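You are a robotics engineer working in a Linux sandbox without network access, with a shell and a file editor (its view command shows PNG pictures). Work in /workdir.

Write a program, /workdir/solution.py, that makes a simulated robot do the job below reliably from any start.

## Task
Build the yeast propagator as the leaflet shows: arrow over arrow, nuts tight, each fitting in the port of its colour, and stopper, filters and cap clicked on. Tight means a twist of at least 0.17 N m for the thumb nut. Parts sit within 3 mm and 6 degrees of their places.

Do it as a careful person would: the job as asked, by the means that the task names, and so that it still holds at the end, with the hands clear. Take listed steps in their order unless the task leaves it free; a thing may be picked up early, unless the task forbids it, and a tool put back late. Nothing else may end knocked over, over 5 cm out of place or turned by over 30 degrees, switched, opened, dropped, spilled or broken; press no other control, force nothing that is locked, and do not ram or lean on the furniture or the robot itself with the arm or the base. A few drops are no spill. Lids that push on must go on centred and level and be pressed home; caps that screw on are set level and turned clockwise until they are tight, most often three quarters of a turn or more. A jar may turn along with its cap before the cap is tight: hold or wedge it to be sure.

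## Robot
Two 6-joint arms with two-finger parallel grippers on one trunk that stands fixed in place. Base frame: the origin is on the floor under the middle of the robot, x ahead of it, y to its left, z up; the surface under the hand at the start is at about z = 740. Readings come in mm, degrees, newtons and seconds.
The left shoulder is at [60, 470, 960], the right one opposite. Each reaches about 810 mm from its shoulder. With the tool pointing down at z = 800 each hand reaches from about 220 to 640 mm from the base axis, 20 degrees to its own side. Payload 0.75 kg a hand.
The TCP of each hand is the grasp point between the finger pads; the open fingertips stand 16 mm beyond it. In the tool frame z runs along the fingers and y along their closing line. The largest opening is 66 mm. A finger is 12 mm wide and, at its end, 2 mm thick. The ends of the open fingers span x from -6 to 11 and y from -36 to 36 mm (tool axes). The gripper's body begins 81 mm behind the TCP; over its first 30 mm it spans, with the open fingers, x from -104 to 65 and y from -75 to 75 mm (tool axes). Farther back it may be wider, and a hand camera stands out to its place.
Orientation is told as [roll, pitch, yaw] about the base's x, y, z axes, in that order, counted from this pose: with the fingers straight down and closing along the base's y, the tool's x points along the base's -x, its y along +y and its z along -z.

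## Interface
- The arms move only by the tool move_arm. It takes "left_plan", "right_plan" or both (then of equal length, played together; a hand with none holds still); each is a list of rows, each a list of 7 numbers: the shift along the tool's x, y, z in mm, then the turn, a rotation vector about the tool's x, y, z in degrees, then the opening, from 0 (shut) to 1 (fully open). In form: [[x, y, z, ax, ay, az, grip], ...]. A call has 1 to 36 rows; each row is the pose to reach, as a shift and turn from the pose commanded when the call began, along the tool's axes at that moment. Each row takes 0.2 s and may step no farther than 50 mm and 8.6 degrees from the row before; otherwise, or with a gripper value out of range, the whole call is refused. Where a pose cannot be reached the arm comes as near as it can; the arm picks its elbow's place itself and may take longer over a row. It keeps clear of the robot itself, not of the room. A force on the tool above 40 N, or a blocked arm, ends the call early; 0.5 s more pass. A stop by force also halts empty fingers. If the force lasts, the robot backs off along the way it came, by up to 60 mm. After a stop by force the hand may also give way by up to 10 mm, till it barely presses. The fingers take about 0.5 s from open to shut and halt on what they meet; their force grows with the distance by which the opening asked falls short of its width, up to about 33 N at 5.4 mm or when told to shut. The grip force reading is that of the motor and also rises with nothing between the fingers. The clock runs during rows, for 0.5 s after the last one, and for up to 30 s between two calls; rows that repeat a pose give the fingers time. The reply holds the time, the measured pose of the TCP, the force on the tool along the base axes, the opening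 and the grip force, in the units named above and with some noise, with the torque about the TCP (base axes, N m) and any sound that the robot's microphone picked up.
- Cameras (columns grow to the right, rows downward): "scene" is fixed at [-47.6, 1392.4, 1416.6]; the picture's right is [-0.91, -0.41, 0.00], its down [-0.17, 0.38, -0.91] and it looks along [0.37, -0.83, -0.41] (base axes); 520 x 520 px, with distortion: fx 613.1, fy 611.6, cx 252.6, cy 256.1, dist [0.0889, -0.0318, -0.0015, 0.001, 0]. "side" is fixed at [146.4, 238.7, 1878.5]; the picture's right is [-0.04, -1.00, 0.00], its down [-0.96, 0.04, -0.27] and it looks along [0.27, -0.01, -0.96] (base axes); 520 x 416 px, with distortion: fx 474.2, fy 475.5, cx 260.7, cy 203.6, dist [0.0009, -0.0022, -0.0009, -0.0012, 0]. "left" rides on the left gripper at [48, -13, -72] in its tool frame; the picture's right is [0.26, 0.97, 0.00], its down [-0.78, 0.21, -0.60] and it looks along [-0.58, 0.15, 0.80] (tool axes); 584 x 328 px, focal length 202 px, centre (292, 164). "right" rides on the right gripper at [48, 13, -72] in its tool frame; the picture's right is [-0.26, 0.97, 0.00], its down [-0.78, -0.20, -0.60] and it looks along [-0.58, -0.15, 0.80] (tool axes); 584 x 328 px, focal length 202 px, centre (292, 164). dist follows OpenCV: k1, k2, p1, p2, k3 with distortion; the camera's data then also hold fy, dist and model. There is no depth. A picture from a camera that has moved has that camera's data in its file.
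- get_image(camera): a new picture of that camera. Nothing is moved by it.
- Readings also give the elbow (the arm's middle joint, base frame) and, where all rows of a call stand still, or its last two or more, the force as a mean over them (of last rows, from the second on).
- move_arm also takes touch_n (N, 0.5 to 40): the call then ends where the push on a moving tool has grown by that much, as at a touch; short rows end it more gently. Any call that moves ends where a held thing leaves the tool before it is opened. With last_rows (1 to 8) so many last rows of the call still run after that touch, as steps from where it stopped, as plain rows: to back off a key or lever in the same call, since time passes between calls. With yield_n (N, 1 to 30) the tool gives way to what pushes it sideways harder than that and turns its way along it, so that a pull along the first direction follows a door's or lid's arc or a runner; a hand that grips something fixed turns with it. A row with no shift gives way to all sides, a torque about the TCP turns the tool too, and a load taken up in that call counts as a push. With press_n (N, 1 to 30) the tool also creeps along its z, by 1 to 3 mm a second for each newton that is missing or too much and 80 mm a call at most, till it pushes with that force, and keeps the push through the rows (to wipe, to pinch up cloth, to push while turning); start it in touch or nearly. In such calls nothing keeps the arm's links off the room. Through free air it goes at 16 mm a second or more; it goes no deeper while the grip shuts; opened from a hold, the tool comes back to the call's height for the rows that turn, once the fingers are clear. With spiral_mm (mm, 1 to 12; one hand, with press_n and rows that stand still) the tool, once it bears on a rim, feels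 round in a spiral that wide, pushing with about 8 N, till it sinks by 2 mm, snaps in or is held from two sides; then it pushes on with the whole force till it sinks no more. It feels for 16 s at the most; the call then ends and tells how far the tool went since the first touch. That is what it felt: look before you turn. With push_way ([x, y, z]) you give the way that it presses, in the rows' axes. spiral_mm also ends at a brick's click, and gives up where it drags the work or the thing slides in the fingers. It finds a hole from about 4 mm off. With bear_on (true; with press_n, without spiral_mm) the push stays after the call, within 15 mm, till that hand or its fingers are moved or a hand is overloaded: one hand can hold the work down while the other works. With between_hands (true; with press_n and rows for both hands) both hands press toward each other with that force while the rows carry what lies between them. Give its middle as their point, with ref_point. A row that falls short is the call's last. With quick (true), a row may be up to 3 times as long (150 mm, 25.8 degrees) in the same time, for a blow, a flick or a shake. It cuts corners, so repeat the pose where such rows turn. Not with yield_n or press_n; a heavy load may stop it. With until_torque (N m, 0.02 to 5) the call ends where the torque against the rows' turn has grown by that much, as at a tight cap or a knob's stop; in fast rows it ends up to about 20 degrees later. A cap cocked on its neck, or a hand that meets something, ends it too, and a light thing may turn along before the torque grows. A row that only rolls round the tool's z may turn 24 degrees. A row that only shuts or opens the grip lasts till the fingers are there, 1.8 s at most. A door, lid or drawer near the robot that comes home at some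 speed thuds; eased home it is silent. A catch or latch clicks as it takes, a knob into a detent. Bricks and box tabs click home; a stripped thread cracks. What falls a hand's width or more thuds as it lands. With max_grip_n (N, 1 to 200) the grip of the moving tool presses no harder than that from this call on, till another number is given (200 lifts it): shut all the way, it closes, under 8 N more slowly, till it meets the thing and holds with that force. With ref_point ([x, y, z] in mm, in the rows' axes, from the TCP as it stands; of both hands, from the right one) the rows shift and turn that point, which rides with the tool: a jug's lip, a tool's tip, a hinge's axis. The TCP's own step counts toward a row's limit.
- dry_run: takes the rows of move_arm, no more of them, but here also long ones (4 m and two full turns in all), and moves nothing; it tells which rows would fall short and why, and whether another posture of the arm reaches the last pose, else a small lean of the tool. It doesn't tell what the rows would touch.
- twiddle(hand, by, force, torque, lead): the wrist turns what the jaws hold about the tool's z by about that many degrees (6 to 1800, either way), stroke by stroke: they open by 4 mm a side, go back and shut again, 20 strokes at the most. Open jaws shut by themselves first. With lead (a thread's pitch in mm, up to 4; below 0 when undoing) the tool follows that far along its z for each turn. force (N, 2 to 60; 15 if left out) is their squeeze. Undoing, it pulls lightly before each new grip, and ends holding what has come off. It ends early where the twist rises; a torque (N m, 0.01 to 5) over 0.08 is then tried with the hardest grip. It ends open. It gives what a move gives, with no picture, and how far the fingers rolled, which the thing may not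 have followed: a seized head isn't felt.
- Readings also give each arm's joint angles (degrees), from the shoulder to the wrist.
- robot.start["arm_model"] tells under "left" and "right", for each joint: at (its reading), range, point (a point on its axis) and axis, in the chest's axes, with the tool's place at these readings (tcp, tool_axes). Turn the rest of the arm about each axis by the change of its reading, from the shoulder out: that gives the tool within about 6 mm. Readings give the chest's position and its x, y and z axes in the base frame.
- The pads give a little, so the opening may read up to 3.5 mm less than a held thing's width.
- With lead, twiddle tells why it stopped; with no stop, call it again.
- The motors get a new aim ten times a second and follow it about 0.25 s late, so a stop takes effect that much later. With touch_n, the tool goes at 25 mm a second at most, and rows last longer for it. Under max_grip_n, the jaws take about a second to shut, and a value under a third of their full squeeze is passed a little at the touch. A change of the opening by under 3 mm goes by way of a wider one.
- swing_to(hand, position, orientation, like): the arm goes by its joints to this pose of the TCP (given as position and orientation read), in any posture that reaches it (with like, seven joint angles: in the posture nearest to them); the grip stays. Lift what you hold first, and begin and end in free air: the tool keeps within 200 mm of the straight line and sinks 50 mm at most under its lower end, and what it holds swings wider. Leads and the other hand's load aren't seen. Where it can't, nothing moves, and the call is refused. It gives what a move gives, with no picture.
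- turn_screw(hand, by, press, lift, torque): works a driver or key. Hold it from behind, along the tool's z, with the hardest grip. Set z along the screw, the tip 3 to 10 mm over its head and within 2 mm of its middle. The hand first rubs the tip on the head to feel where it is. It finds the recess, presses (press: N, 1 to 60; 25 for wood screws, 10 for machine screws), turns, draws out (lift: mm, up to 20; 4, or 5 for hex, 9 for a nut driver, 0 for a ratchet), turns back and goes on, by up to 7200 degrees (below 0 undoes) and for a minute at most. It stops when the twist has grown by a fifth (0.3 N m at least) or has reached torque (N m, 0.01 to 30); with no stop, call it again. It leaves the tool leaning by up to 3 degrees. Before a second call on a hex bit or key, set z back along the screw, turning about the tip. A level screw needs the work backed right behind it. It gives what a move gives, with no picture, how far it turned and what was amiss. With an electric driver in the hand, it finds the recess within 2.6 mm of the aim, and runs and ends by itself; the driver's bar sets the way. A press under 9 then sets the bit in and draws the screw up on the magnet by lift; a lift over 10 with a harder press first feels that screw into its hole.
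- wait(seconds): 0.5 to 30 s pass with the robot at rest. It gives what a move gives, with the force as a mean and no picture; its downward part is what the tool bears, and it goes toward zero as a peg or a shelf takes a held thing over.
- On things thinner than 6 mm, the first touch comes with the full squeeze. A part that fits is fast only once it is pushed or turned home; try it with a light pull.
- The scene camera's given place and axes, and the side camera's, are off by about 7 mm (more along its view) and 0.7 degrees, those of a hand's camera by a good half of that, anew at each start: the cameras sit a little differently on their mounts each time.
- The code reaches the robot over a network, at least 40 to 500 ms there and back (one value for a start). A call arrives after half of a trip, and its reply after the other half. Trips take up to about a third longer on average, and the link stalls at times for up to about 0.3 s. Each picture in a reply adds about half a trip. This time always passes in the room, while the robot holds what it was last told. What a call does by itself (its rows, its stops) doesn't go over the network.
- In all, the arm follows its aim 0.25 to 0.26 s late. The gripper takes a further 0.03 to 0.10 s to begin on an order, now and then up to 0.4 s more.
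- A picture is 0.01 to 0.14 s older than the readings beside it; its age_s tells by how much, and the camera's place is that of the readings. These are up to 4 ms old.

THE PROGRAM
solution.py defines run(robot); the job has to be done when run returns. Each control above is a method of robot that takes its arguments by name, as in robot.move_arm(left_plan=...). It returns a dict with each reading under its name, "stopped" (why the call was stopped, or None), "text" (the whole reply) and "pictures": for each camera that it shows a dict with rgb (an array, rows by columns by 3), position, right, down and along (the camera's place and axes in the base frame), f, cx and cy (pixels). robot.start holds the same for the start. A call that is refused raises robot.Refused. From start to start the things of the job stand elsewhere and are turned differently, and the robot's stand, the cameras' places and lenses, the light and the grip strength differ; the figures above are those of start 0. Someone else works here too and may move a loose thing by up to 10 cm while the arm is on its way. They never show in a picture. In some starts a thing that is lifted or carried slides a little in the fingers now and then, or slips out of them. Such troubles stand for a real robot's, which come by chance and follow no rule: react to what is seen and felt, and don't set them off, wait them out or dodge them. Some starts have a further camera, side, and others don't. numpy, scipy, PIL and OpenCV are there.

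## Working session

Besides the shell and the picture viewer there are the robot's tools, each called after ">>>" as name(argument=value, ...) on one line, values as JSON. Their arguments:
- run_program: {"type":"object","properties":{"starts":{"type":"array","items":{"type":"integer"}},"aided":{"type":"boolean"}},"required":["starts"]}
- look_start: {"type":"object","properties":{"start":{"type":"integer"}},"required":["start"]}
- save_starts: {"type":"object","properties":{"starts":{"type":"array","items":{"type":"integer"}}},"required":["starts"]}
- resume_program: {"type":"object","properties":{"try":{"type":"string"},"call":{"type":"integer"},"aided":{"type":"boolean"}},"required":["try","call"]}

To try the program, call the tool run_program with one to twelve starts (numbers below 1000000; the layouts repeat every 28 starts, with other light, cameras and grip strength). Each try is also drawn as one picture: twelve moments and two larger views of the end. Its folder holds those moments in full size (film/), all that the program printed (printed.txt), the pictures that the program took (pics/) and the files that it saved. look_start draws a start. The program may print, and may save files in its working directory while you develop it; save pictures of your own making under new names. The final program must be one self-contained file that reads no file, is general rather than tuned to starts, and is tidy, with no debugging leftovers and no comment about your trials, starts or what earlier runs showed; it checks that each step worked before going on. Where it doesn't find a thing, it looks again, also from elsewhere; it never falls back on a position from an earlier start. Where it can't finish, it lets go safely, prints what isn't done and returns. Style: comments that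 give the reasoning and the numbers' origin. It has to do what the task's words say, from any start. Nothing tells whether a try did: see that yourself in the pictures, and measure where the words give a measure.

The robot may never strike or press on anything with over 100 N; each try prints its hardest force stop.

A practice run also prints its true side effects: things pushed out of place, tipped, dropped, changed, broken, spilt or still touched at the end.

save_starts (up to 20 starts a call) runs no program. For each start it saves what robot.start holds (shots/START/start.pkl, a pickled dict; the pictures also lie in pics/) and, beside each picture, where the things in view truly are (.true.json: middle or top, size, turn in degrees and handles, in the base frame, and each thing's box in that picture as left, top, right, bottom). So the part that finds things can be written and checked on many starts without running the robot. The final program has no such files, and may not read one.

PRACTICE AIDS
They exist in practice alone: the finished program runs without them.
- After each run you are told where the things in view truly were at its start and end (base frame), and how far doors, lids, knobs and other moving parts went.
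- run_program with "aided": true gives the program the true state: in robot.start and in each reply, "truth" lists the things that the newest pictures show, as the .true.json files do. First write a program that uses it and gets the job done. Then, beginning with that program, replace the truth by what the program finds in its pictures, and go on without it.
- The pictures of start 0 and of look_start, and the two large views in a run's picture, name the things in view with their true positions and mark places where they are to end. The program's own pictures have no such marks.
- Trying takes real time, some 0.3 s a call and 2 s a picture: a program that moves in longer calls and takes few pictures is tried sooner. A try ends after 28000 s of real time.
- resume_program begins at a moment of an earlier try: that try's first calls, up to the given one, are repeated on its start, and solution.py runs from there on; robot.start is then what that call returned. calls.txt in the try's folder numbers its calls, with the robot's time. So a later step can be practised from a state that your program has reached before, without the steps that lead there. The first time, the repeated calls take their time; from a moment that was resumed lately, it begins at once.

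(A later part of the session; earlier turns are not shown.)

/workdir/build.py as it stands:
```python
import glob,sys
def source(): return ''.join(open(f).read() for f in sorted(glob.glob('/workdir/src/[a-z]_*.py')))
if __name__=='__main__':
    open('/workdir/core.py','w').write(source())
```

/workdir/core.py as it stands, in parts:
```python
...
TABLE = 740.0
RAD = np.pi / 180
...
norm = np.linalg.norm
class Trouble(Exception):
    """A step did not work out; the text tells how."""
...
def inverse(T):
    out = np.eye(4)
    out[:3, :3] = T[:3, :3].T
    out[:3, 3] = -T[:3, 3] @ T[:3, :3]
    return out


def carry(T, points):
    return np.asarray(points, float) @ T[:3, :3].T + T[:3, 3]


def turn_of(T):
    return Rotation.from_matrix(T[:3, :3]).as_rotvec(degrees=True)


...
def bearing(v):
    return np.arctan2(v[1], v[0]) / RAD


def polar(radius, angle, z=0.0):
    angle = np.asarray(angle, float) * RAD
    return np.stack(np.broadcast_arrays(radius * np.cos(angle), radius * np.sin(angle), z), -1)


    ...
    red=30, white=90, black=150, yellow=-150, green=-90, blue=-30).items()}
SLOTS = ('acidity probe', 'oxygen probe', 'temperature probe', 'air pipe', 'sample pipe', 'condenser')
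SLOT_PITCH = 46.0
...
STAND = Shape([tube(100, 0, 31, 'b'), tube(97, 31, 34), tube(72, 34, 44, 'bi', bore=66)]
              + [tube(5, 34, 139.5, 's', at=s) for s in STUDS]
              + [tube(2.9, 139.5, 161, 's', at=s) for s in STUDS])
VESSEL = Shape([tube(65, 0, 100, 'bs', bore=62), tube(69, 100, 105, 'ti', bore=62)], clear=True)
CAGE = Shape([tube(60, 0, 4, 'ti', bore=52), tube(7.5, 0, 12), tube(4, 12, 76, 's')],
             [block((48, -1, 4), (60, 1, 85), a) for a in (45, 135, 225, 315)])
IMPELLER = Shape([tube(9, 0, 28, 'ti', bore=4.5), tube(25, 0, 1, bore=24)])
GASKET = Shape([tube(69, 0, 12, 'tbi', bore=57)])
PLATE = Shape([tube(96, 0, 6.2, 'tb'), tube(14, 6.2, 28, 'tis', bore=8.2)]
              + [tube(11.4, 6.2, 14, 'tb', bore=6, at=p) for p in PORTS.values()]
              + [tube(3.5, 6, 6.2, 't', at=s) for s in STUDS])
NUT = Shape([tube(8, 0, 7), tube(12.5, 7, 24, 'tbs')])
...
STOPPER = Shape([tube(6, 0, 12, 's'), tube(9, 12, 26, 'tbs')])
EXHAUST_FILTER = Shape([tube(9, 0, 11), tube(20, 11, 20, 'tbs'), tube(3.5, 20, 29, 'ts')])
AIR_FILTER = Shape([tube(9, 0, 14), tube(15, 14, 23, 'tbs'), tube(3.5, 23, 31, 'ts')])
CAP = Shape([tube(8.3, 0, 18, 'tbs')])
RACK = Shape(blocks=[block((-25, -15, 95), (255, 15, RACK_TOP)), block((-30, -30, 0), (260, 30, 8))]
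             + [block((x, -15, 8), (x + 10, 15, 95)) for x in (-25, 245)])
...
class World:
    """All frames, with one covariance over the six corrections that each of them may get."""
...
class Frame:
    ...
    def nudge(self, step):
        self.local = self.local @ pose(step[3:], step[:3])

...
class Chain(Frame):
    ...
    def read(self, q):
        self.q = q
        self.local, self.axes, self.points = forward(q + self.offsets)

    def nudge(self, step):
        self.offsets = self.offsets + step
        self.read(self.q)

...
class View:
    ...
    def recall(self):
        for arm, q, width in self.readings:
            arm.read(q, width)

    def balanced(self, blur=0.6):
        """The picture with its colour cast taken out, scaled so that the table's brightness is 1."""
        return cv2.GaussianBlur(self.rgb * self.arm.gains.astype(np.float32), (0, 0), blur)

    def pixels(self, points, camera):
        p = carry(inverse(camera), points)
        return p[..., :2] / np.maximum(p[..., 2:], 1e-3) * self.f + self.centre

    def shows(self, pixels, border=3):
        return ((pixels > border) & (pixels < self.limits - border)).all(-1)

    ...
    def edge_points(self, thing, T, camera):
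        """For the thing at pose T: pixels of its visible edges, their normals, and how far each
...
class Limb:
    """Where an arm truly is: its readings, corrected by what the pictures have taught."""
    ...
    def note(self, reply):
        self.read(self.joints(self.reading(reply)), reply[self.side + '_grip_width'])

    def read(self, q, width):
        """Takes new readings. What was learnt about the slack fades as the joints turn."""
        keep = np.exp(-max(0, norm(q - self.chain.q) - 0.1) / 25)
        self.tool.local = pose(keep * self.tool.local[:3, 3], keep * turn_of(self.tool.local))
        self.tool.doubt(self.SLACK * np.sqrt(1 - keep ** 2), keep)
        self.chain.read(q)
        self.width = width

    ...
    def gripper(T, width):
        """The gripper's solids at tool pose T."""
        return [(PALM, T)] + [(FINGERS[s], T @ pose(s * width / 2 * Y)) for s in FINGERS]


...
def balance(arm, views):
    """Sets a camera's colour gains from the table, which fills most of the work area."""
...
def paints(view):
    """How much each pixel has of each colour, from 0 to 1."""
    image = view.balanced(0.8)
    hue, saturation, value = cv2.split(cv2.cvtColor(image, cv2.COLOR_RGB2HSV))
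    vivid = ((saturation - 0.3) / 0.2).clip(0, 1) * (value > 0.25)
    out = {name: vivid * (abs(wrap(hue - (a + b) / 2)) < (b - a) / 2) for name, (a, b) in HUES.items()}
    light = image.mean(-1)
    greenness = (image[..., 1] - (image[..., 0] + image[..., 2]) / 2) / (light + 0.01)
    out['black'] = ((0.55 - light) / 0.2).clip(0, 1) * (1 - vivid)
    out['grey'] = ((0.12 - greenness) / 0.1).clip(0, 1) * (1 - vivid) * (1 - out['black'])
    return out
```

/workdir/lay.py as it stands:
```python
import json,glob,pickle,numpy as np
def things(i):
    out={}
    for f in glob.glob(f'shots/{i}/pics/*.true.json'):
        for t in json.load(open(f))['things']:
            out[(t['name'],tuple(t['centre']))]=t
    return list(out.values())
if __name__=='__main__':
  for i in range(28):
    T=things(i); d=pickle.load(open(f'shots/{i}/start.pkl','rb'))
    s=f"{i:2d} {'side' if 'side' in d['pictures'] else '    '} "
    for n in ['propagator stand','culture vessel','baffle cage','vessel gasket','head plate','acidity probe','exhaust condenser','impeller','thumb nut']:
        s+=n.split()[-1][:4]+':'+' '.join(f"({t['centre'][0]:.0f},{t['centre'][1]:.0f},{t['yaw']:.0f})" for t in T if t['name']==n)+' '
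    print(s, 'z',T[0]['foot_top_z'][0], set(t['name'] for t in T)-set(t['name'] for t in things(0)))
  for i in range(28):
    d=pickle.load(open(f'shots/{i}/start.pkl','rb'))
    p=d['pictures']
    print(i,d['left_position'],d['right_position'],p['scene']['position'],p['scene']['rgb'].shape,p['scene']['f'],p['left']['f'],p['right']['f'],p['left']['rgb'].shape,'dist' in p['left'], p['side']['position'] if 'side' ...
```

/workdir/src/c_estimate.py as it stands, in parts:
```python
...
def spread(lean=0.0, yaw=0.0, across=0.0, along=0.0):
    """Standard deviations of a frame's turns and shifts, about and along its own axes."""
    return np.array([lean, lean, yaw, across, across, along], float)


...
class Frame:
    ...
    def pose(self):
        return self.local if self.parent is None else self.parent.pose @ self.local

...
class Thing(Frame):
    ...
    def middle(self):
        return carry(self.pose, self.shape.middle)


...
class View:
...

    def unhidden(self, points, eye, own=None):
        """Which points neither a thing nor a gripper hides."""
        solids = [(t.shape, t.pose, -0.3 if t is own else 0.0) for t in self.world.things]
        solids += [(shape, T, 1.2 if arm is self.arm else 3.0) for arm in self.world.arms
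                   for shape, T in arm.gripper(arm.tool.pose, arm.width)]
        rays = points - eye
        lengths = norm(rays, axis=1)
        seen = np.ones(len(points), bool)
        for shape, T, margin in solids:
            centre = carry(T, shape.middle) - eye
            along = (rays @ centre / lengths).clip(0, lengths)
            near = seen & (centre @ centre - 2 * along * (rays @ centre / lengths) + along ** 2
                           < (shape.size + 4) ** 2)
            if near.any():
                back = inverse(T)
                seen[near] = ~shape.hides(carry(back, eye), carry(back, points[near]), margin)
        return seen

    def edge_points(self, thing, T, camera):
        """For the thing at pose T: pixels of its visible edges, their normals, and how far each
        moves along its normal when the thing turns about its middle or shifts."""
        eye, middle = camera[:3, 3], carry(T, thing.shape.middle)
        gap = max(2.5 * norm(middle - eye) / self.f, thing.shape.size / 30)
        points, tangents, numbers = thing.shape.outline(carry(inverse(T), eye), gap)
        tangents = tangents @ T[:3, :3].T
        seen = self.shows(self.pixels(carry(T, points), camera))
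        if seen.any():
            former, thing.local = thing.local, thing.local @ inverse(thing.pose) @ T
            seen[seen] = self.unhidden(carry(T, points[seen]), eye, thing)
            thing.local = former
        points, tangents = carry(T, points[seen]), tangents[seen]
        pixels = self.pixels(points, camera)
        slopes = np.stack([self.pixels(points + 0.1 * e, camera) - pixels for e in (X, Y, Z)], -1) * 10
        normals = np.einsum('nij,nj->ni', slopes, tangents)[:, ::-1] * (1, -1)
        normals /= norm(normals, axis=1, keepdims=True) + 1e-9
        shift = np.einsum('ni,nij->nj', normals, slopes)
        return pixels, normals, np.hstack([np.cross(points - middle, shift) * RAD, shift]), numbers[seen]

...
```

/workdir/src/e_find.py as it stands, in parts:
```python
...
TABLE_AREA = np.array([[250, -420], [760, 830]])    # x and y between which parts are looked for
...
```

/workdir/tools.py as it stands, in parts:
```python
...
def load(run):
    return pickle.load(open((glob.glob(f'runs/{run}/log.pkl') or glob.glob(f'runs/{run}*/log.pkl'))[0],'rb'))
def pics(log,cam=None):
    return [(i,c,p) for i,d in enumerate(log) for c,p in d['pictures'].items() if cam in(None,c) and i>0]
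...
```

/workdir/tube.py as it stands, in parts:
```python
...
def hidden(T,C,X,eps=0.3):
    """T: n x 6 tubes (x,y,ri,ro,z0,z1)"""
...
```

View /workdir/v/a.png

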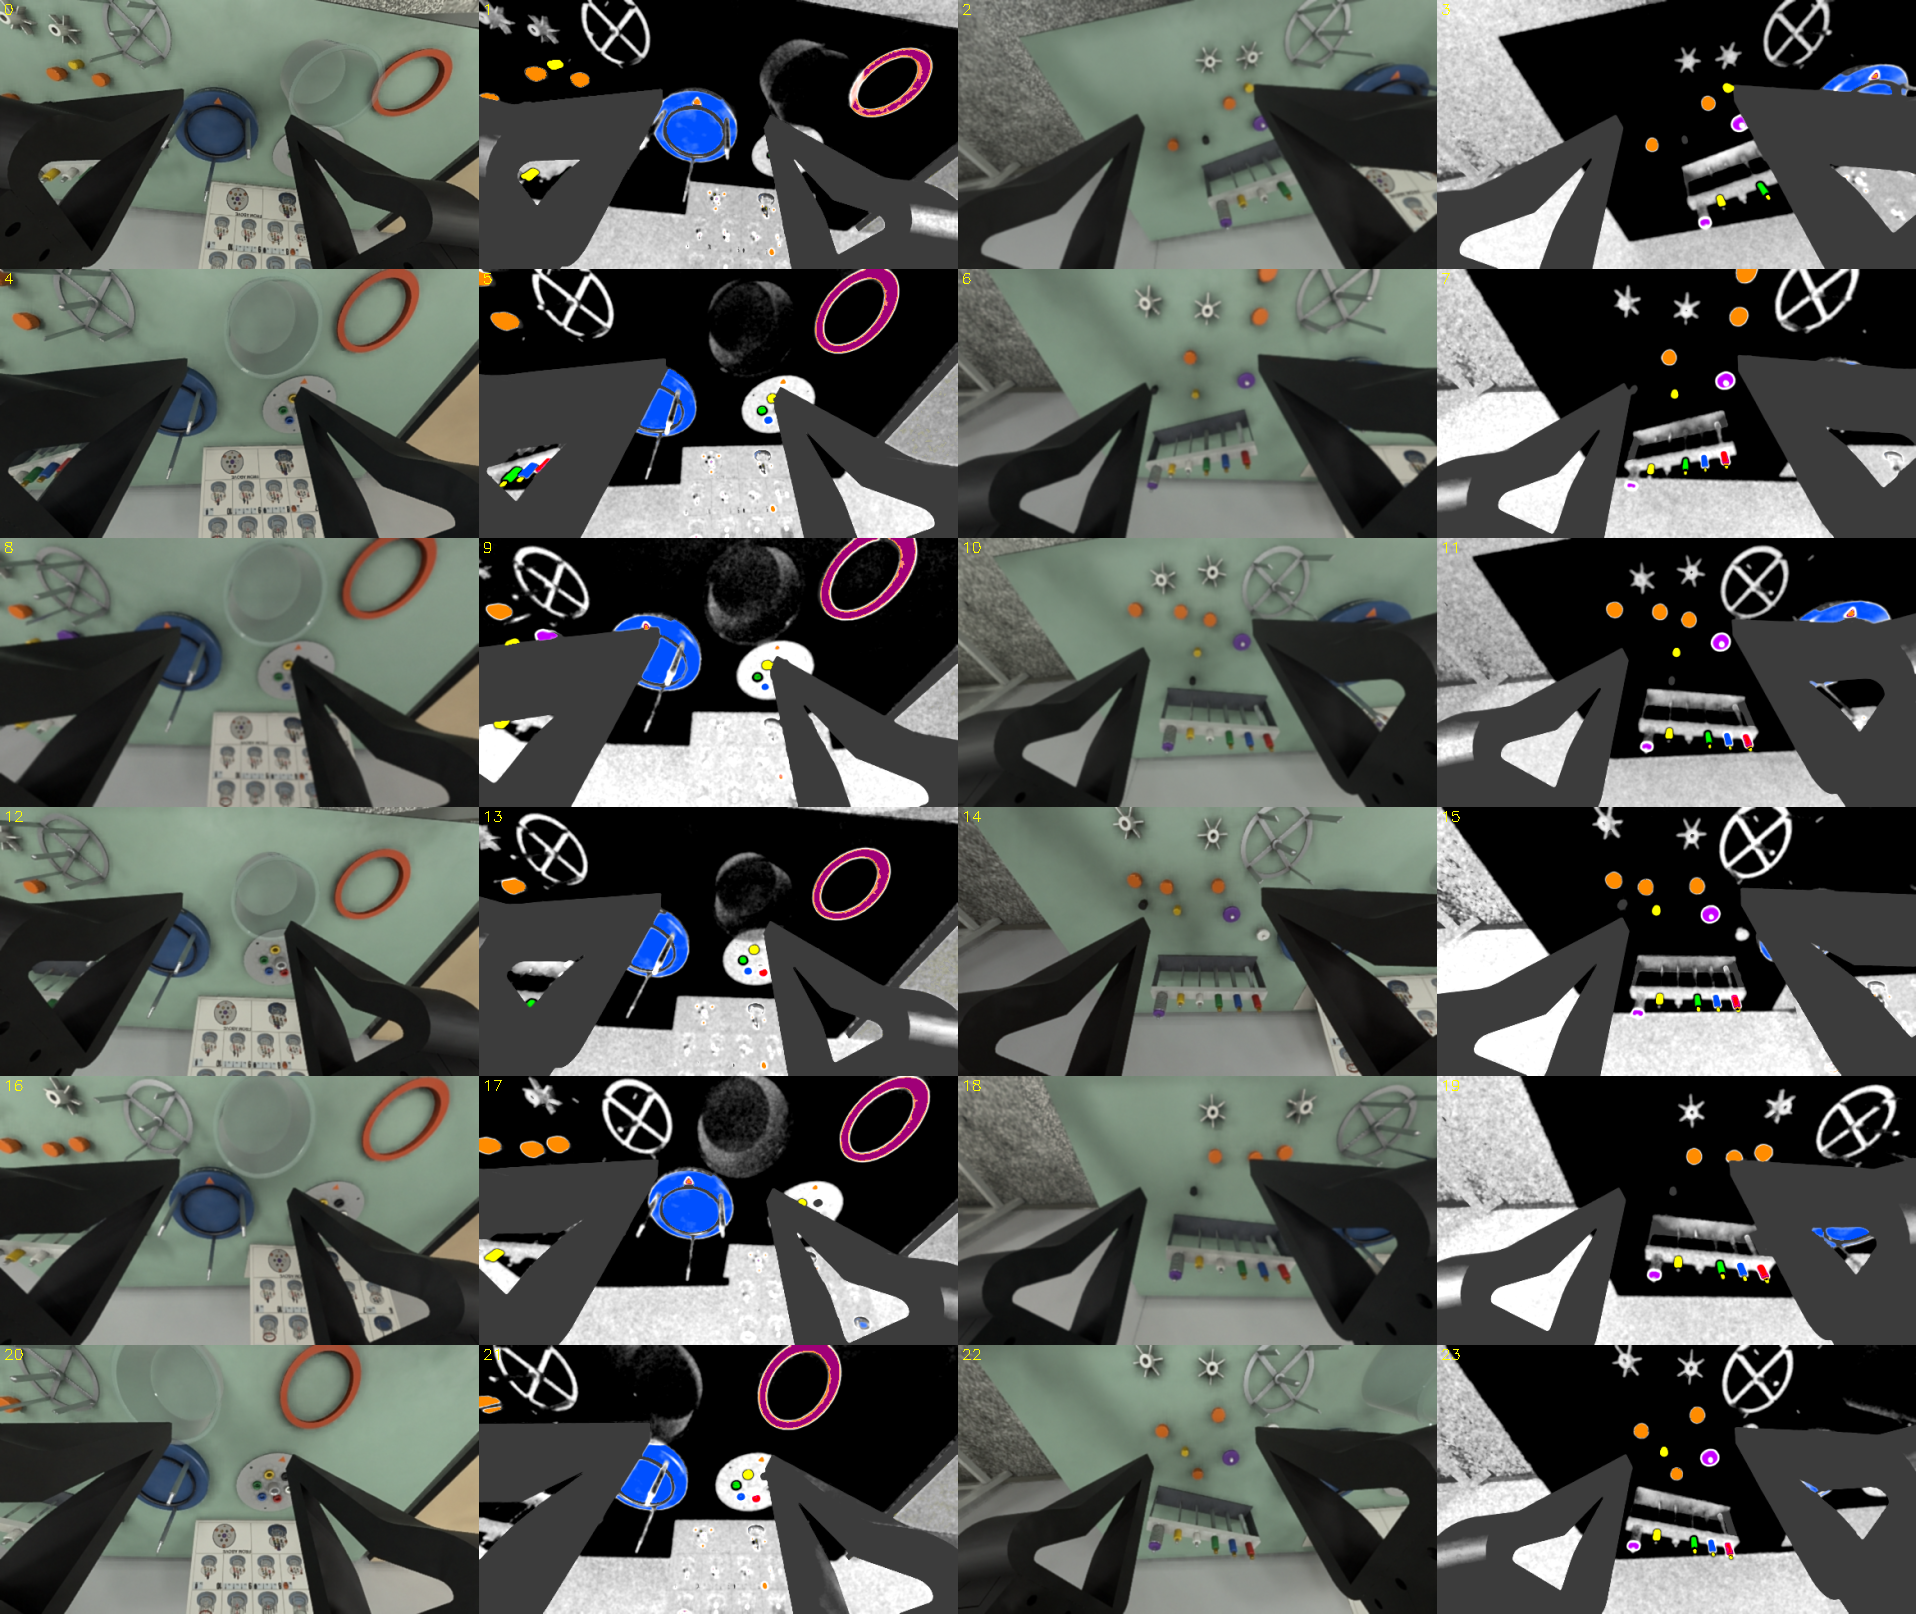

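```bash
cd /workdir/src; python - <<'E'
s=open('e_find.py').read()
s=s.replace("""    out['grey'] = ((0.12 - greenness) / 0.1).clip(0, 1) * (1 - vivid) * (1 - out['black'])
""","""    out['grey'] = ((0.12 - greenness) / 0.1).clip(0, 1) * (1 - vivid) * (1 - out['black'])
    out['clear'] = ((0.145 - greenness) / 0.03).clip(-1, 1) * (greenness > 0.06) * (1 - vivid)
""")
s+='''

# ---------------------------------------------------------------------------- first calibration

def spots(view):
    """Small coloured patches that lie whole in the picture: colour and ray in the camera's axes."""
    found, colours = [], paints(view)
    fingers = cv2.morphologyEx((colours['black'] > 0.5).astype(np.uint8), cv2.MORPH_OPEN, np.ones((25, 25)))
    fingers = cv2.dilate(fingers, np.ones((7, 7)))
    for colour in ('red', 'orange', 'yellow', 'green', 'blue', 'purple'):
        mask = (colours[colour] > 0.5).astype(np.uint8)
        for contour in cv2.findContours(mask, cv2.RETR_EXTERNAL, cv2.CHAIN_APPROX_NONE)[0]:
            rim, moments = contour[:, 0], cv2.moments(cv2.convexHull(contour))
            if (20 < moments['m00'] < 1500 and cv2.contourArea(contour) > 0.7 * moments['m00']
                    and view.shows(rim, 1).all() and not fingers[rim[:, 1], rim[:, 0]].any()):
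                centre = np.array([moments['m10'], moments['m01']]) / moments['m00']
                found.append((colour, np.append((centre - view.centre) / view.f, 1)))
    return found


def agree(world, views):
    """Corrects the arms until spots of one colour fall on the same places in all the views."""
    seen = [(view, spots(view)) for view in views]
    level = TABLE + 15      # the mean height of ports, arrows and small parts

    def pairs():
        places, slopes, colours, owners = [], [], [], []
        for number, (view, found) in enumerate(seen):
            view.recall()
            camera = view.arm.camera.pose
            effect = view.arm.camera.effect(camera[:3, 3])
            effect[:, view.arm.tool.rows] = 0
            for colour, ray in found:
                ray = camera[:3, :3] @ ray
                reach = ray * (level - camera[2, 3]) / min(ray[2], -1e-3)
                place = camera[:3, 3] + reach
                if norm(reach) < 520 and 230 < place[0] < 640 and -420 < place[1] < 760:
                    shift = effect[3:] + np.cross(effect[:3].T, reach).T * RAD
                    places.append(place[:2])
                    slopes.append(shift[:2] - np.outer(ray[:2] / ray[2], shift[2]))
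                    colours.append(colour)
                    owners.append((number, world.arms.index(view.arm)))
        places, slopes, colours, owners = map(np.array, (places, slopes, colours, owners))
        if len(places) < 12:
            raise Trouble('the survey shows too few parts')
        i, j = np.nonzero((colours[:, None] == colours) & (owners[:, :1] < owners[:, 0]))
        near = norm(places[i] - places[j], axis=1) < 160
        i, j = i[near], j[near]
        return places[i] - places[j], slopes[i] - slopes[j], owners[i, 1], owners[j, 1]

    def apply(step):
        for frame, part in zip(world.frames, step.reshape(-1, 6)):
            frame.nudge(part)

    sigma = np.sqrt(np.diag(world.cov))
    total = np.zeros(len(sigma))
    gaps, slopes, first, second = pairs()
    for number, arm in enumerate(world.arms):
        # The wrist's offsets are large enough to pair the wrong spots, so they are tried out first.
        own = (first == number) & (second == number)
        tries = np.zeros((len(sigma), 9 ** 3))
        tries[arm.chain.rows][3:] = np.mgrid[-10:11:2.5, -10:11:2.5, -10:11:2.5].reshape(3, -1)
        misses = ((gaps[own, :, None] + slopes[own] @ tries) ** 2).sum(1)
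        total += tries[:, np.exp(-misses / (2 * 12 ** 2)).sum(0).argmax()]
    apply(total)
    for radius in (20, 16, 13, 10, 8, 6, 5, 4, 4):
        gaps, slopes, _, _ = pairs()
        weights = np.exp(-(gaps ** 2).sum(1) / (2 * radius ** 2)) / (2 * radius ** 2)
        information = np.einsum('p,pai,paj->ij', weights, slopes, slopes) + np.diag(sigma ** -2)
        step = -np.linalg.solve(information, np.einsum('p,pai,pa->i', weights, slopes, gaps) + total / sigma ** 2)
        total += step
        apply(step)
    world.cov = np.linalg.inv(information)
    return gaps
'''
open('e_find.py','w').write(s)
E
cd ..; python build.py; cat > dv.py <<'E'
import core as c, numpy as np, time
from tools import *
import lay
np.set_printoptions(precision=2,suppress=True,linewidth=200)
def survey(run):
    L=load(run); w=c.World(); st=L[0]
    A={h:c.Limb(w,h,st) for h in('left','right')}; V={}
    for i,h,p in pics(L):
        for a in A.values(): a.note(L[i]['last'])
        V[i]=A[h].view(p)
    for a in A.values(): c.balance(a,[v for v in V.values() if v.arm is a])
    return w,A,V
def params(a):
    m=c.inverse(a.mount)@a.camera.local
    return f"{a.side} dq{a.chain.offsets} base{a.base.local[:3,3]-a.shoulder}{c.turn_of(a.base.local)} cam{a.camera.local[:3,3]-a.mount[:3,3]}{c.turn_of(m)}"
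def overlay(v,things=None,s=2,gain=130):
    v.recall(); im=(v.balanced(0.3)[...,::-1]*gain).clip(0,255).astype(np.uint8); im=cv2.resize(im,None,fx=s,fy=s,interpolation=cv2.INTER_CUBIC)
    for t in things or v.world.things:
        if len(t.shape.edges):
            u,n,m,k=v.edge_points(t,t.pose,v.arm.camera.pose)
            for p in u: cv2.circle(im,tuple(np.round(((p+.5)*s-.5)*16).astype(int)),10,(0,255,255),-1,cv2.LINE_AA,4)
    for sh,T in v.arm.gripper(v.arm.tool.pose,v.arm.width)[1:]:
        P=c.carry(T,sh.skin); P=P[c.carry(c.inverse(v.arm.camera.pose),P)[:,2]>10]
        for p in v.pixels(P,v.arm.camera.pose): 
            if abs(p).max()<2000: cv2.circle(im,tuple(np.round(((p+.5)*s-.5)*16).astype(int)),12,(0,0,255),-1,cv2.LINE_AA,4)
    return im
E
cat > t1.py <<'E'
from dv import *
for s in (0,1,2,3,7,8,10,12,22,23,24,26):
    w,A,V=survey(f'008_start{s}'); t=time.time(); g=c.norm(c.agree(w,list(V.values())),axis=1)
    print(s,len(g),(g<10).sum(),np.median(g[g<10]).round(2),round(time.time()-t,1))
    for a in A.values(): print('   ',params(a))
E
python t1.py
```

```text
0 112 80 1.28 0.6
    left dq[ 0.64  0.24 -0.25 -1.94 -0.81 -4.  ] base[-1.18  0.71  2.34][0.02 0.   0.01] cam[ 2.12  1.04 -1.59][ 0.27  0.04 -0.03]
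    right dq[-1.85  0.45 -0.35  6.82 -0.99  2.16] base[ 1.18 -0.71 -0.7 ][-0.    0.01 -0.02] cam[-2.56 -0.97  1.37][-0.13 -0.03  0.  ]
1 94 52 1.01 0.6
    left dq[ 0.15 -0.06 -0.17 -3.48 -1.93 -3.47] base[-0.66  0.54  1.79][ 0.01 -0.01  0.  ] cam[-0.16  0.91 -0.16][-0.21  0.08  0.01]
    right dq[-0.83  0.38  0.25  0.75  0.14  0.96] base[ 0.66 -0.54 -2.6 ][-0.01 -0.   -0.01] cam[-0.51 -1.68  0.96][-0.03 -0.14 -0.07]
2 153 91 1.28 0.5
    left dq[-0.78 -0.28  0.69  2.27 -0.35  1.04] base[-0.1   1.    1.71][ 0.05 -0.04 -0.01] cam[-1.19 -1.6   3.82][ 0.34 -0.1  -0.03]
    right dq[ 0.68  0.22 -0.31 -1.99  0.4  -1.97] base[ 0.1  -1.   -0.53][-0.01 -0.01  0.01] cam[-0.46 -2.06  0.04][-0.14 -0.19 -0.12]
3 102 70 1.44 0.5
    left dq[ 1.25  0.48 -0.42 -2.92 -0.18 -1.24] base[ 1.27 -1.09  4.07][0.01 0.01 0.01] cam[-2.12  2.33 -0.2 ][-0.11  0.08  0.02]
    right dq[ 0.05  0.7  -0.13 -0.76 -1.13  0.61] base[-1.27  1.09  3.16][-0.01  0.01  0.  ] cam[ 1.42 -0.4  -2.57][ 0.07 -0.05 -0.01]
7 171 94 1.17 0.5
    left dq[-0.15 -0.12  0.79 -0.29 -3.27  2.64] base[-0.24  2.03  1.85][ 0.06 -0.03 -0.  ] cam[-3.27 -0.    2.61][0.07 0.08 0.09]
    right dq[-0.1  -0.31 -0.41 -0.21  0.99  2.42] base[ 0.24 -2.03 -1.78][-0. -0. -0.] cam[-1.36 -0.13  1.5 ][-0.06 -0.    0.01]
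8 169 99 1.37 0.6
    left dq[ 0.8  -1.05 -0.47 -1.67  3.03 -0.67] base[ 1.13  2.17 -1.42][-0.01  0.01  0.01] cam[ 0.36  0.29 -0.19][ 0.28 -0.16 -0.13]
    right dq[ 0.36  0.49  0.03 -1.56 -2.18 -1.74] base[-1.13 -2.17 -1.88][-0.01  0.    0.  ] cam[-2.52 -2.8   0.51][-0.26 -0.14 -0.08]
10 143 106 1.23 0.5
    left dq[ 0.49 -0.23  0.82 -0.14  0.19 -5.59] base[-0.19  0.96 -0.39][-0.02  0.    0.  ] cam[-2.91  0.5   2.36][-0.16  0.02 -0.03]
    right dq[-0.69 -0.63 -0.01  4.25  0.64 -0.77] base[ 0.19 -0.96 -1.45][ 0.01  0.01 -0.01] cam[-3.15 -1.2   2.02][-0.16 -0.02 -0.01]
12 169 74 0.92 0.6
    left dq[-0.68 -0.04 -0.3   1.94 -1.12  2.57] base[-0.61  0.01 -1.19][ 0.01 -0.   -0.01] cam[-0.11 -2.25 -0.19][ 0.   -0.07  0.01]
    right dq[ 0.05  0.05  0.08 -1.12 -0.29  2.04] base[ 0.61 -0.01 -1.95][-0. -0.  0.] cam[-0.6  -0.95  1.01][-0.05 -0.12 -0.06]
22 108 62 1.23 0.5
    left dq[-0.79 -0.09 -1.16  3.26 -0.66 -2.99] base[-2.29  2.71 -0.08][ 0.07 -0.02 -0.01] cam[ 1.9  -0.2  -4.67][-0.22  0.12  0.06]
    right dq[-1.56 -0.3  -0.1   2.38  0.78 -0.28] base[ 2.29 -2.71  3.26][ 0.   -0.01 -0.02] cam[ 1.6  -0.69 -0.2 ][ 0.04 -0.09 -0.05]
23 167 73 1.74 0.5
    left dq[ 0.51 -0.13  0.31 -2.41 -0.14  3.47] base[ 1.49  2.06 -1.93][ 0.03 -0.04  0.01] cam[-2.6   1.45  4.63][-0.14  0.14  0.11]
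    right dq[ 1.02  0.12 -0.36 -2.17  0.12  1.06] base[-1.49 -2.06 -1.46][-0.01 -0.01  0.01] cam[ 0.92  1.55 -0.05][0.07 0.11 0.07]
24 127 53 1.09 0.5
    left dq[-0.4   0.4  -0.1   1.45 -0.71  1.64] base[-0.88  0.62  1.87][ 0.02 -0.   -0.  ] cam[-2.1   0.76  0.3 ][-0.13  0.06  0.06]
    right dq[-0.5  -0.17  0.26  0.7   1.26 -3.11] base[ 0.88 -0.62  0.98][ 0. -0. -0.] cam[-1.21 -0.09  0.61][-0.06 -0.01 -0.04]
26 170 88 1.31 0.5
    left dq[ 0.34 -0.24  0.64 -0.05 -0.37 -0.5 ] base[1.08 2.3  1.41][ 0.01 -0.02  0.  ] cam[-4.58  2.44  3.38][-0.21  0.12  0.06]
    right dq[ 0.77  0.09 -0.24 -0.29 -1.24  0.18] base[-1.08 -2.3   0.62][-0.   -0.    0.01] cam[ 0.25 -1.67 -0.66][-0.11 -0.12 -0.06]
```

```bash
cd /workdir/src; cat >> e_find.py <<'E'


# ---------------------------------------------------------------------------- finding parts

def ring(colour, height, inner, outer, weight=1.0, at=(0, 0)):
    return colour, height, inner, outer, weight, np.array(at[:2], float)


def patch(colour, height, radius):
    """A patch of a colour with none of it around."""
    return [ring(colour, height, 0, radius - 2), ring(colour, height, radius + 5, radius + 12, -1)]


# What an upright part looks like in slices at its own heights. Rings off the axis tell its yaw.
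LOOKS = {
    STAND: patch('blue', 34, 100) + [ring('orange', 34, 0, 5, 0.5, at=(-82, 0))],
    PLATE: [ring('grey', 6, 58, 94), ring('grey', 6, 100, 110, -1), ring('orange', 6, 0, 5, 0.5, at=(-82, 0))],
    GASKET: [ring('gasket', 10, 58, 68)],
    CAGE: [ring('grey', 3, 53, 59, 1.3), ring('grey', 3, 64, 72, -0.7), ring('grey', 3, 25, 47, -0.6)]
          + [ring('grey', 3, 0, 3, 0.03, at=polar(r, a)) for r in (25, 40) for a in (0, 90, 180, 270)],
    VESSEL: [ring('clear', z, a, b, w) for z in (2, 50, 103) for a, b, w in ((45, 63, 0.22), (70, 85, -0.22))],
    NUT: patch('orange', 18, 12),
    EXHAUST_FILTER: patch('purple', 17, 20),
    CAP: patch('yellow', 12, 8),
    STOPPER: patch('black', 19, 9),
    IMPELLER: [ring('grey', 8, 9, 22, 1.4), ring('grey', 8, 29, 36, -1.4), ring('grey', 28, 5, 8, 0.4)],
    AIR_FILTER: [ring('white', 21, 0, 13), ring('grey', 21, 21, 28, -1)],
}
HEADS = {'acidity probe': ('red', 123), 'oxygen probe': ('blue', 123), 'temperature probe': ('green', 123),
         'sample pipe': ('yellow', 119), 'condenser': ('purple', 155)}     # colour and height in the rack


class Plan:
    """Views laid over each other on level planes: what truly lies in a plane falls together."""
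    CELL = 2.0

    def __init__(self, views):
        self.xs, self.ys = (np.arange(a, b, self.CELL) for a, b in zip(*TABLE_AREA + [[-110], [110]]))
        self.grid = np.stack(np.meshgrid(self.xs, self.ys, indexing='ij'), -1)
        self.views, self.slices = [], {}
        for view in views:
            view.recall()
            camera = view.arm.camera.pose
            pixels = np.mgrid[1.5:view.limits[1]:4, 1.5:view.limits[0]:4][::-1].transpose(1, 2, 0)
            rays = np.dstack([(pixels - view.centre) / view.f, np.ones(pixels.shape[:2])]) @ camera[:3, :3].T
            rays /= norm(rays, axis=2, keepdims=True)
            free = view.unhidden(camera[:3, 3] + 130 * rays.reshape(-1, 3), camera[:3, 3], things=[])
            # Steep and near looks count most: they see the finest and are the least often hidden.
            worth = (free.reshape(rays.shape[:2]) * (-rays[..., 2]).clip(0) ** 3).astype(np.float32)
            worth = cv2.resize(cv2.erode(worth, np.ones((3, 3))), view.rgb.shape[1::-1])
            self.views.append((view, inverse(camera), worth * (250 / (camera[2, 3] - TABLE)) ** 2, paints(view)))

    def slice(self, colour, height):
        """The mean share of a colour over the plane at a height above the table."""
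        if (colour, height) not in self.slices:
            total, count = 0, 0.1
            cells = np.array([[0, self.CELL, self.xs[0]], [self.CELL, 0, self.ys[0]], [0, 0, TABLE + height], [0, 0, 1]])
            for view, back, worth, colours in self.views:
                lens = np.array([[view.f, 0, view.centre[0]], [0, view.f, view.centre[1]], [0, 0, 1]])
                warped = cv2.warpPerspective(np.dstack([colours[colour] * worth, worth]).astype(np.float32),
                                             lens @ back[:3] @ cells, self.grid.shape[1::-1],
                                             flags=cv2.INTER_LINEAR | cv2.WARP_INVERSE_MAP)
                warped *= (self.grid @ back[2, :2] + back[2, 2] * (TABLE + height) + back[2, 3] > 0)[..., None]
                total, count = total + warped[..., 0], count + warped[..., 1]
            self.slices[colour, height] = total / count
        return self.slices[colour, height]

    def response(self, colour, height, inner, outer, weight):
        steps = np.arange(-(outer // self.CELL), outer // self.CELL + 1) * self.CELL
        radii = np.hypot(steps[:, None], steps)
        kernel = ((radii >= inner) & (radii <= outer)).astype(np.float32)
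        return cv2.filter2D(self.slice(colour, height), -1, kernel * weight / kernel.sum())

    def best(self, looks, allowed):
        """The best score and pose for a part's looks among the allowed cells."""
        centred = sum(self.response(*r[:5]) for r in looks if not r[5].any())
        centred = np.where(allowed & ((self.grid > TABLE_AREA[0]) & (self.grid < TABLE_AREA[1])).all(-1), centred, -9)
        aside = [(self.response(*r[:5]), r[5]) for r in looks if r[5].any()]
        yaws, found = np.arange(-180, 180), []
        for _ in range(4):
            cell = np.unravel_index(centred.argmax(), centred.shape)
            scores = np.full(len(yaws), centred[cell])
            for response, at in aside:
                i, j = np.rint(cell + polar(norm(at), yaws + bearing(at))[:, :2] / self.CELL).astype(int).T
                scores += response[i.clip(0, len(self.xs) - 1), j.clip(0, len(self.ys) - 1)]
            found.append((scores.max(), pose((*self.grid[cell], TABLE), Z * yaws[scores.argmax()])))
            centred[norm(self.grid - self.grid[cell], axis=-1) < 15] = -9
        return max(found, key=lambda f: f[0])

    def free(self, shape, things):
        """The cells where a shape would not stand in one of the things."""
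        allowed = np.ones(self.grid.shape[:2], bool)
        radius = footprint(shape) if shape is not RACK else 10
        for thing in things:
            T = thing.pose
            local = (self.grid - T[:2, 3]) @ T[:2, :2]
            if thing.shape is RACK:
                allowed &= (abs(local - (115, 0)) > np.array([140, 25]) + radius - 8).any(-1)
            elif T[2, 3] < TABLE + 20:
                allowed &= norm(self.grid - thing.middle[:2], axis=-1) > footprint(thing.shape) + radius - 8
        return allowed


def footprint(shape):
    return norm(shape.skin[:, :2], axis=1).max()


def rack_looks(names):
    """The coloured heads that are still in the rack, seen from the first of them, and its slot."""
    slots = [k for k, name in enumerate(SLOTS) if name in names and name in HEADS]
    return [ring(*HEADS[SLOTS[k]], 0, 6, 1 / len(slots), at=((k - slots[0]) * SLOT_PITCH, 0))
            for k in slots], slots[0]
E
python - <<'E'
s=open('e_find.py').read()
s=s.replace("""    out['clear']""","""    out['white'] = out['grey'] * ((light - 1.0) / 0.2).clip(0, 1)
    out['clear']""")
open('e_find.py','w').write(s)
s=open('c_estimate.py').read()
s=s.replace("def unhidden(self, points, eye, own=None):","def unhidden(self, points, eye, things, own=None):").replace("for t in self.world.things]\n        solids","for t in things]\n        solids").replace("eye, thing)\n","eye, self.world.things, thing)\n")
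open('c_estimate.py','w').write(s)
E
cd ..; python build.py; cat >> dv.py <<'E'
ORDER=[('stand',c.STAND),('plate',c.PLATE),('gasket',c.GASKET),('rack',c.RACK),('cage',c.CAGE),('vessel',c.VESSEL),('nut',c.NUT),('nut',c.NUT),('nut',c.NUT),('exf',c.EXHAUST_FILTER),('cap',c.CAP),('stopper',c.STOPPER),('airf',c.AIR_FILTER),('imp',c.IMPELLER),('imp',c.IMPELLER)]
TN=dict(stand='propagator stand',plate='head plate',gasket='vessel gasket',rack='acidity probe',cage='baffle cage',vessel='culture vessel',nut='thumb nut',imp='impeller')
def detect(w,V,s=None):
    P=c.Plan(V); out=''
    for n,sh in ORDER:
        lk=c.rack_looks(c.SLOTS)[0] if sh is c.RACK else c.LOOKS[sh]
        fr=P.free(sh,w.things); sc,T=P.best(lk,fr)
        t=c.Thing(w,n,sh,None,T,c.spread(0,3 if sh in(c.STAND,c.PLATE,c.RACK,c.CAGE) else 0,4,0))
        if s is not None:
            s2=P.best(lk,P.free(sh,w.things))[0]
            e=min([np.hypot(*(T[:2,3]-x['centre'][:2])) for x in lay.things(s) if x['name']==TN.get(n)],default=0)
            out+=f' {n} {sc:.2f}/{s2:.2f}({e:.0f})'
        if sh is c.RACK:
            for k,(nm,f) in enumerate(zip(c.SLOTS,[c.PROBE]*3+[c.PIPE]*2+[c.CONDENSER])):
                c.Thing(w,nm,f,t,c.pose((46*k,0,{c.PROBE:13,c.PIPE:10,c.CONDENSER:86}[f])),c.spread(.2,0,.3,0))
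    return out
E
cat > t1.py <<'E'
from dv import *
for s in (0,1,2,3,7,8,10,12,22,23,24,26):
    w,A,V=survey(f'008_start{s}'); c.agree(w,list(V.values())); t=time.time()
    print(s,detect(w,V.values(),s),round(time.time()-t,1))
E
python t1.py
```

```text
0  stand 0.69/0.03(12) plate 1.05/0.20(3) gasket 0.81/0.05(4) rack 0.84/0.44(1) cage 0.95/0.17(3) vessel 0.25/0.09(8) nut 0.92/0.89(2) nut 0.89/0.88(2) nut 0.88/0.23(3) exf 0.72/0.12(0) cap 0.90/0.61(0) stopper 0.86/0.49(0) airf 0.68/0.27(0) imp 0.75/0.73(4) imp 0.73/0.61(4) 7.5
1  stand 0.62/0.03(12) plate 0.99/0.23(14) gasket 0.68/0.05(13) rack 0.77/0.37(12) cage 1.03/0.33(7) vessel 0.21/0.06(14) nut 0.90/0.86(7) nut 0.86/0.84(10) nut 0.84/0.24(14) exf 0.72/0.15(0) cap 0.84/0.68(0) stopper 0.90/0.42(0) airf 0.74/0.26(0) imp 0.89/0.87(7) imp 0.87/0.71(6) 7.2
2  stand 0.74/0.07(9) plate 1.18/0.28(3) gasket 0.90/0.06(2) rack 0.72/0.34(2) cage 1.01/0.16(2) vessel 0.28/0.07(4) nut 0.93/0.90(4) nut 0.90/0.85(3) nut 0.85/0.18(2) exf 0.75/0.04(0) cap 0.89/0.52(0) stopper 0.82/0.51(0) airf 0.81/0.40(0) imp 0.88/0.83(4) imp 0.83/0.74(2) 6.9
3  stand 0.60/0.06(15) plate 1.09/0.21(3) gasket 0.82/0.06(3) rack 0.78/0.34(6) cage 0.98/0.16(6) vessel 0.18/0.13(9) nut 0.93/0.93(5) nut 0.93/0.89(5) nut 0.89/0.17(6) exf 0.73/0.02(0) cap 0.91/0.47(0) stopper 0.87/0.44(0) airf 0.74/0.28(0) imp 0.91/0.85(5) imp 0.85/0.72(6) 7.6
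7  stand 0.73/0.09(6) plate 1.18/0.25(5) gasket 0.87/0.05(8) rack 0.83/0.48(2) cage 1.00/0.17(3) vessel 0.16/0.12(11) nut 0.94/0.94(2) nut 0.94/0.91(4) nut 0.91/0.13(3) exf 0.72/0.19(0) cap 0.93/0.51(0) stopper 0.86/0.48(0) airf 0.78/0.35(0) imp 0.80/0.77(557) imp 0.77/0.77(3) 7.6
8  stand 0.68/0.07(2) plate 1.12/0.16(5) gasket 0.88/0.07(8) rack 0.78/0.45(11) cage 0.95/0.20(4) vessel 0.24/0.09(3) nut 0.93/0.91(5) nut 0.91/0.91(6) nut 0.91/0.15(4) exf 0.77/0.00(0) cap 0.89/0.49(0) stopper 0.85/0.47(0) airf 0.76/0.32(0) imp 0.85/0.77(3) imp 0.77/0.64(4) 7.5
10  stand 0.79/0.07(12) plate 1.10/0.26(9) gasket 0.86/0.05(8) rack 0.85/0.34(8) cage 1.10/0.32(7) vessel 0.24/0.10(7) nut 0.93/0.88(8) nut 0.88/0.86(9) nut 0.86/0.14(6) exf 0.78/0.24(0) cap 0.93/0.55(0) stopper 0.73/0.55(0) airf 0.83/0.34(0) imp 0.88/0.86(6) imp 0.86/0.83(8) 7.4
12  stand 0.66/0.05(1) plate 1.17/0.23(4) gasket 0.81/0.04(7) rack 0.87/0.45(4) cage 1.14/0.15(4) vessel 0.22/0.09(10) nut 0.94/0.93(2) nut 0.93/0.91(2) nut 0.91/0.20(4) exf 0.68/0.19(0) cap 0.94/0.54(0) stopper 0.87/0.54(0) airf 0.70/0.31(0) imp 0.84/0.80(2) imp 0.80/0.76(3) 7.3
22  stand 0.69/0.03(8) plate 1.05/0.20(17) gasket 0.69/0.05(13) rack 0.76/0.39(11) cage 1.00/0.20(9) vessel 0.18/0.09(13) nut 0.90/0.88(7) nut 0.88/0.87(7) nut 0.87/0.23(9) exf 0.73/0.13(0) cap 0.90/0.55(0) stopper 0.79/0.45(0) airf 0.83/0.30(0) imp 0.96/0.91(7) imp 0.91/0.78(6) 7.5
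23  stand 0.58/0.05(8) plate 1.09/0.28(1) gasket 0.82/0.05(2) rack 0.87/0.47(6) cage 1.12/0.33(4) vessel 0.18/0.09(4) nut 0.93/0.91(4) nut 0.91/0.91(4) nut 0.91/0.21(5) exf 0.59/0.09(0) cap 0.91/0.62(0) stopper 0.91/0.55(0) airf 0.81/0.34(0) imp 0.96/0.81(3) imp 0.81/0.78(4) 7.0
24  stand 0.64/0.07(16) plate 1.13/0.27(2) gasket 0.89/0.06(3) rack 0.86/0.24(2) cage 1.12/0.19(4) vessel 0.25/0.08(4) nut 0.94/0.89(2) nut 0.89/0.88(2) nut 0.88/0.19(3) exf 0.64/0.21(0) cap 0.89/0.61(0) stopper 0.89/0.44(0) airf 0.80/0.30(0) imp 0.96/0.83(4) imp 0.83/0.79(2) 7.4
26  stand 0.79/0.11(3) plate 1.17/0.33(7) gasket 0.85/0.06(4) rack 0.82/0.30(9) cage 1.00/0.30(3) vessel 0.24/0.07(8) nut 0.93/0.90(2) nut 0.90/0.88(3) nut 0.88/0.15(6) exf 0.78/0.23(0) cap 0.90/0.50(0) stopper 0.84/0.51(0) airf 0.75/0.32(0) imp 0.77/0.72(3) imp 0.72/0.72(2) 7.2
```

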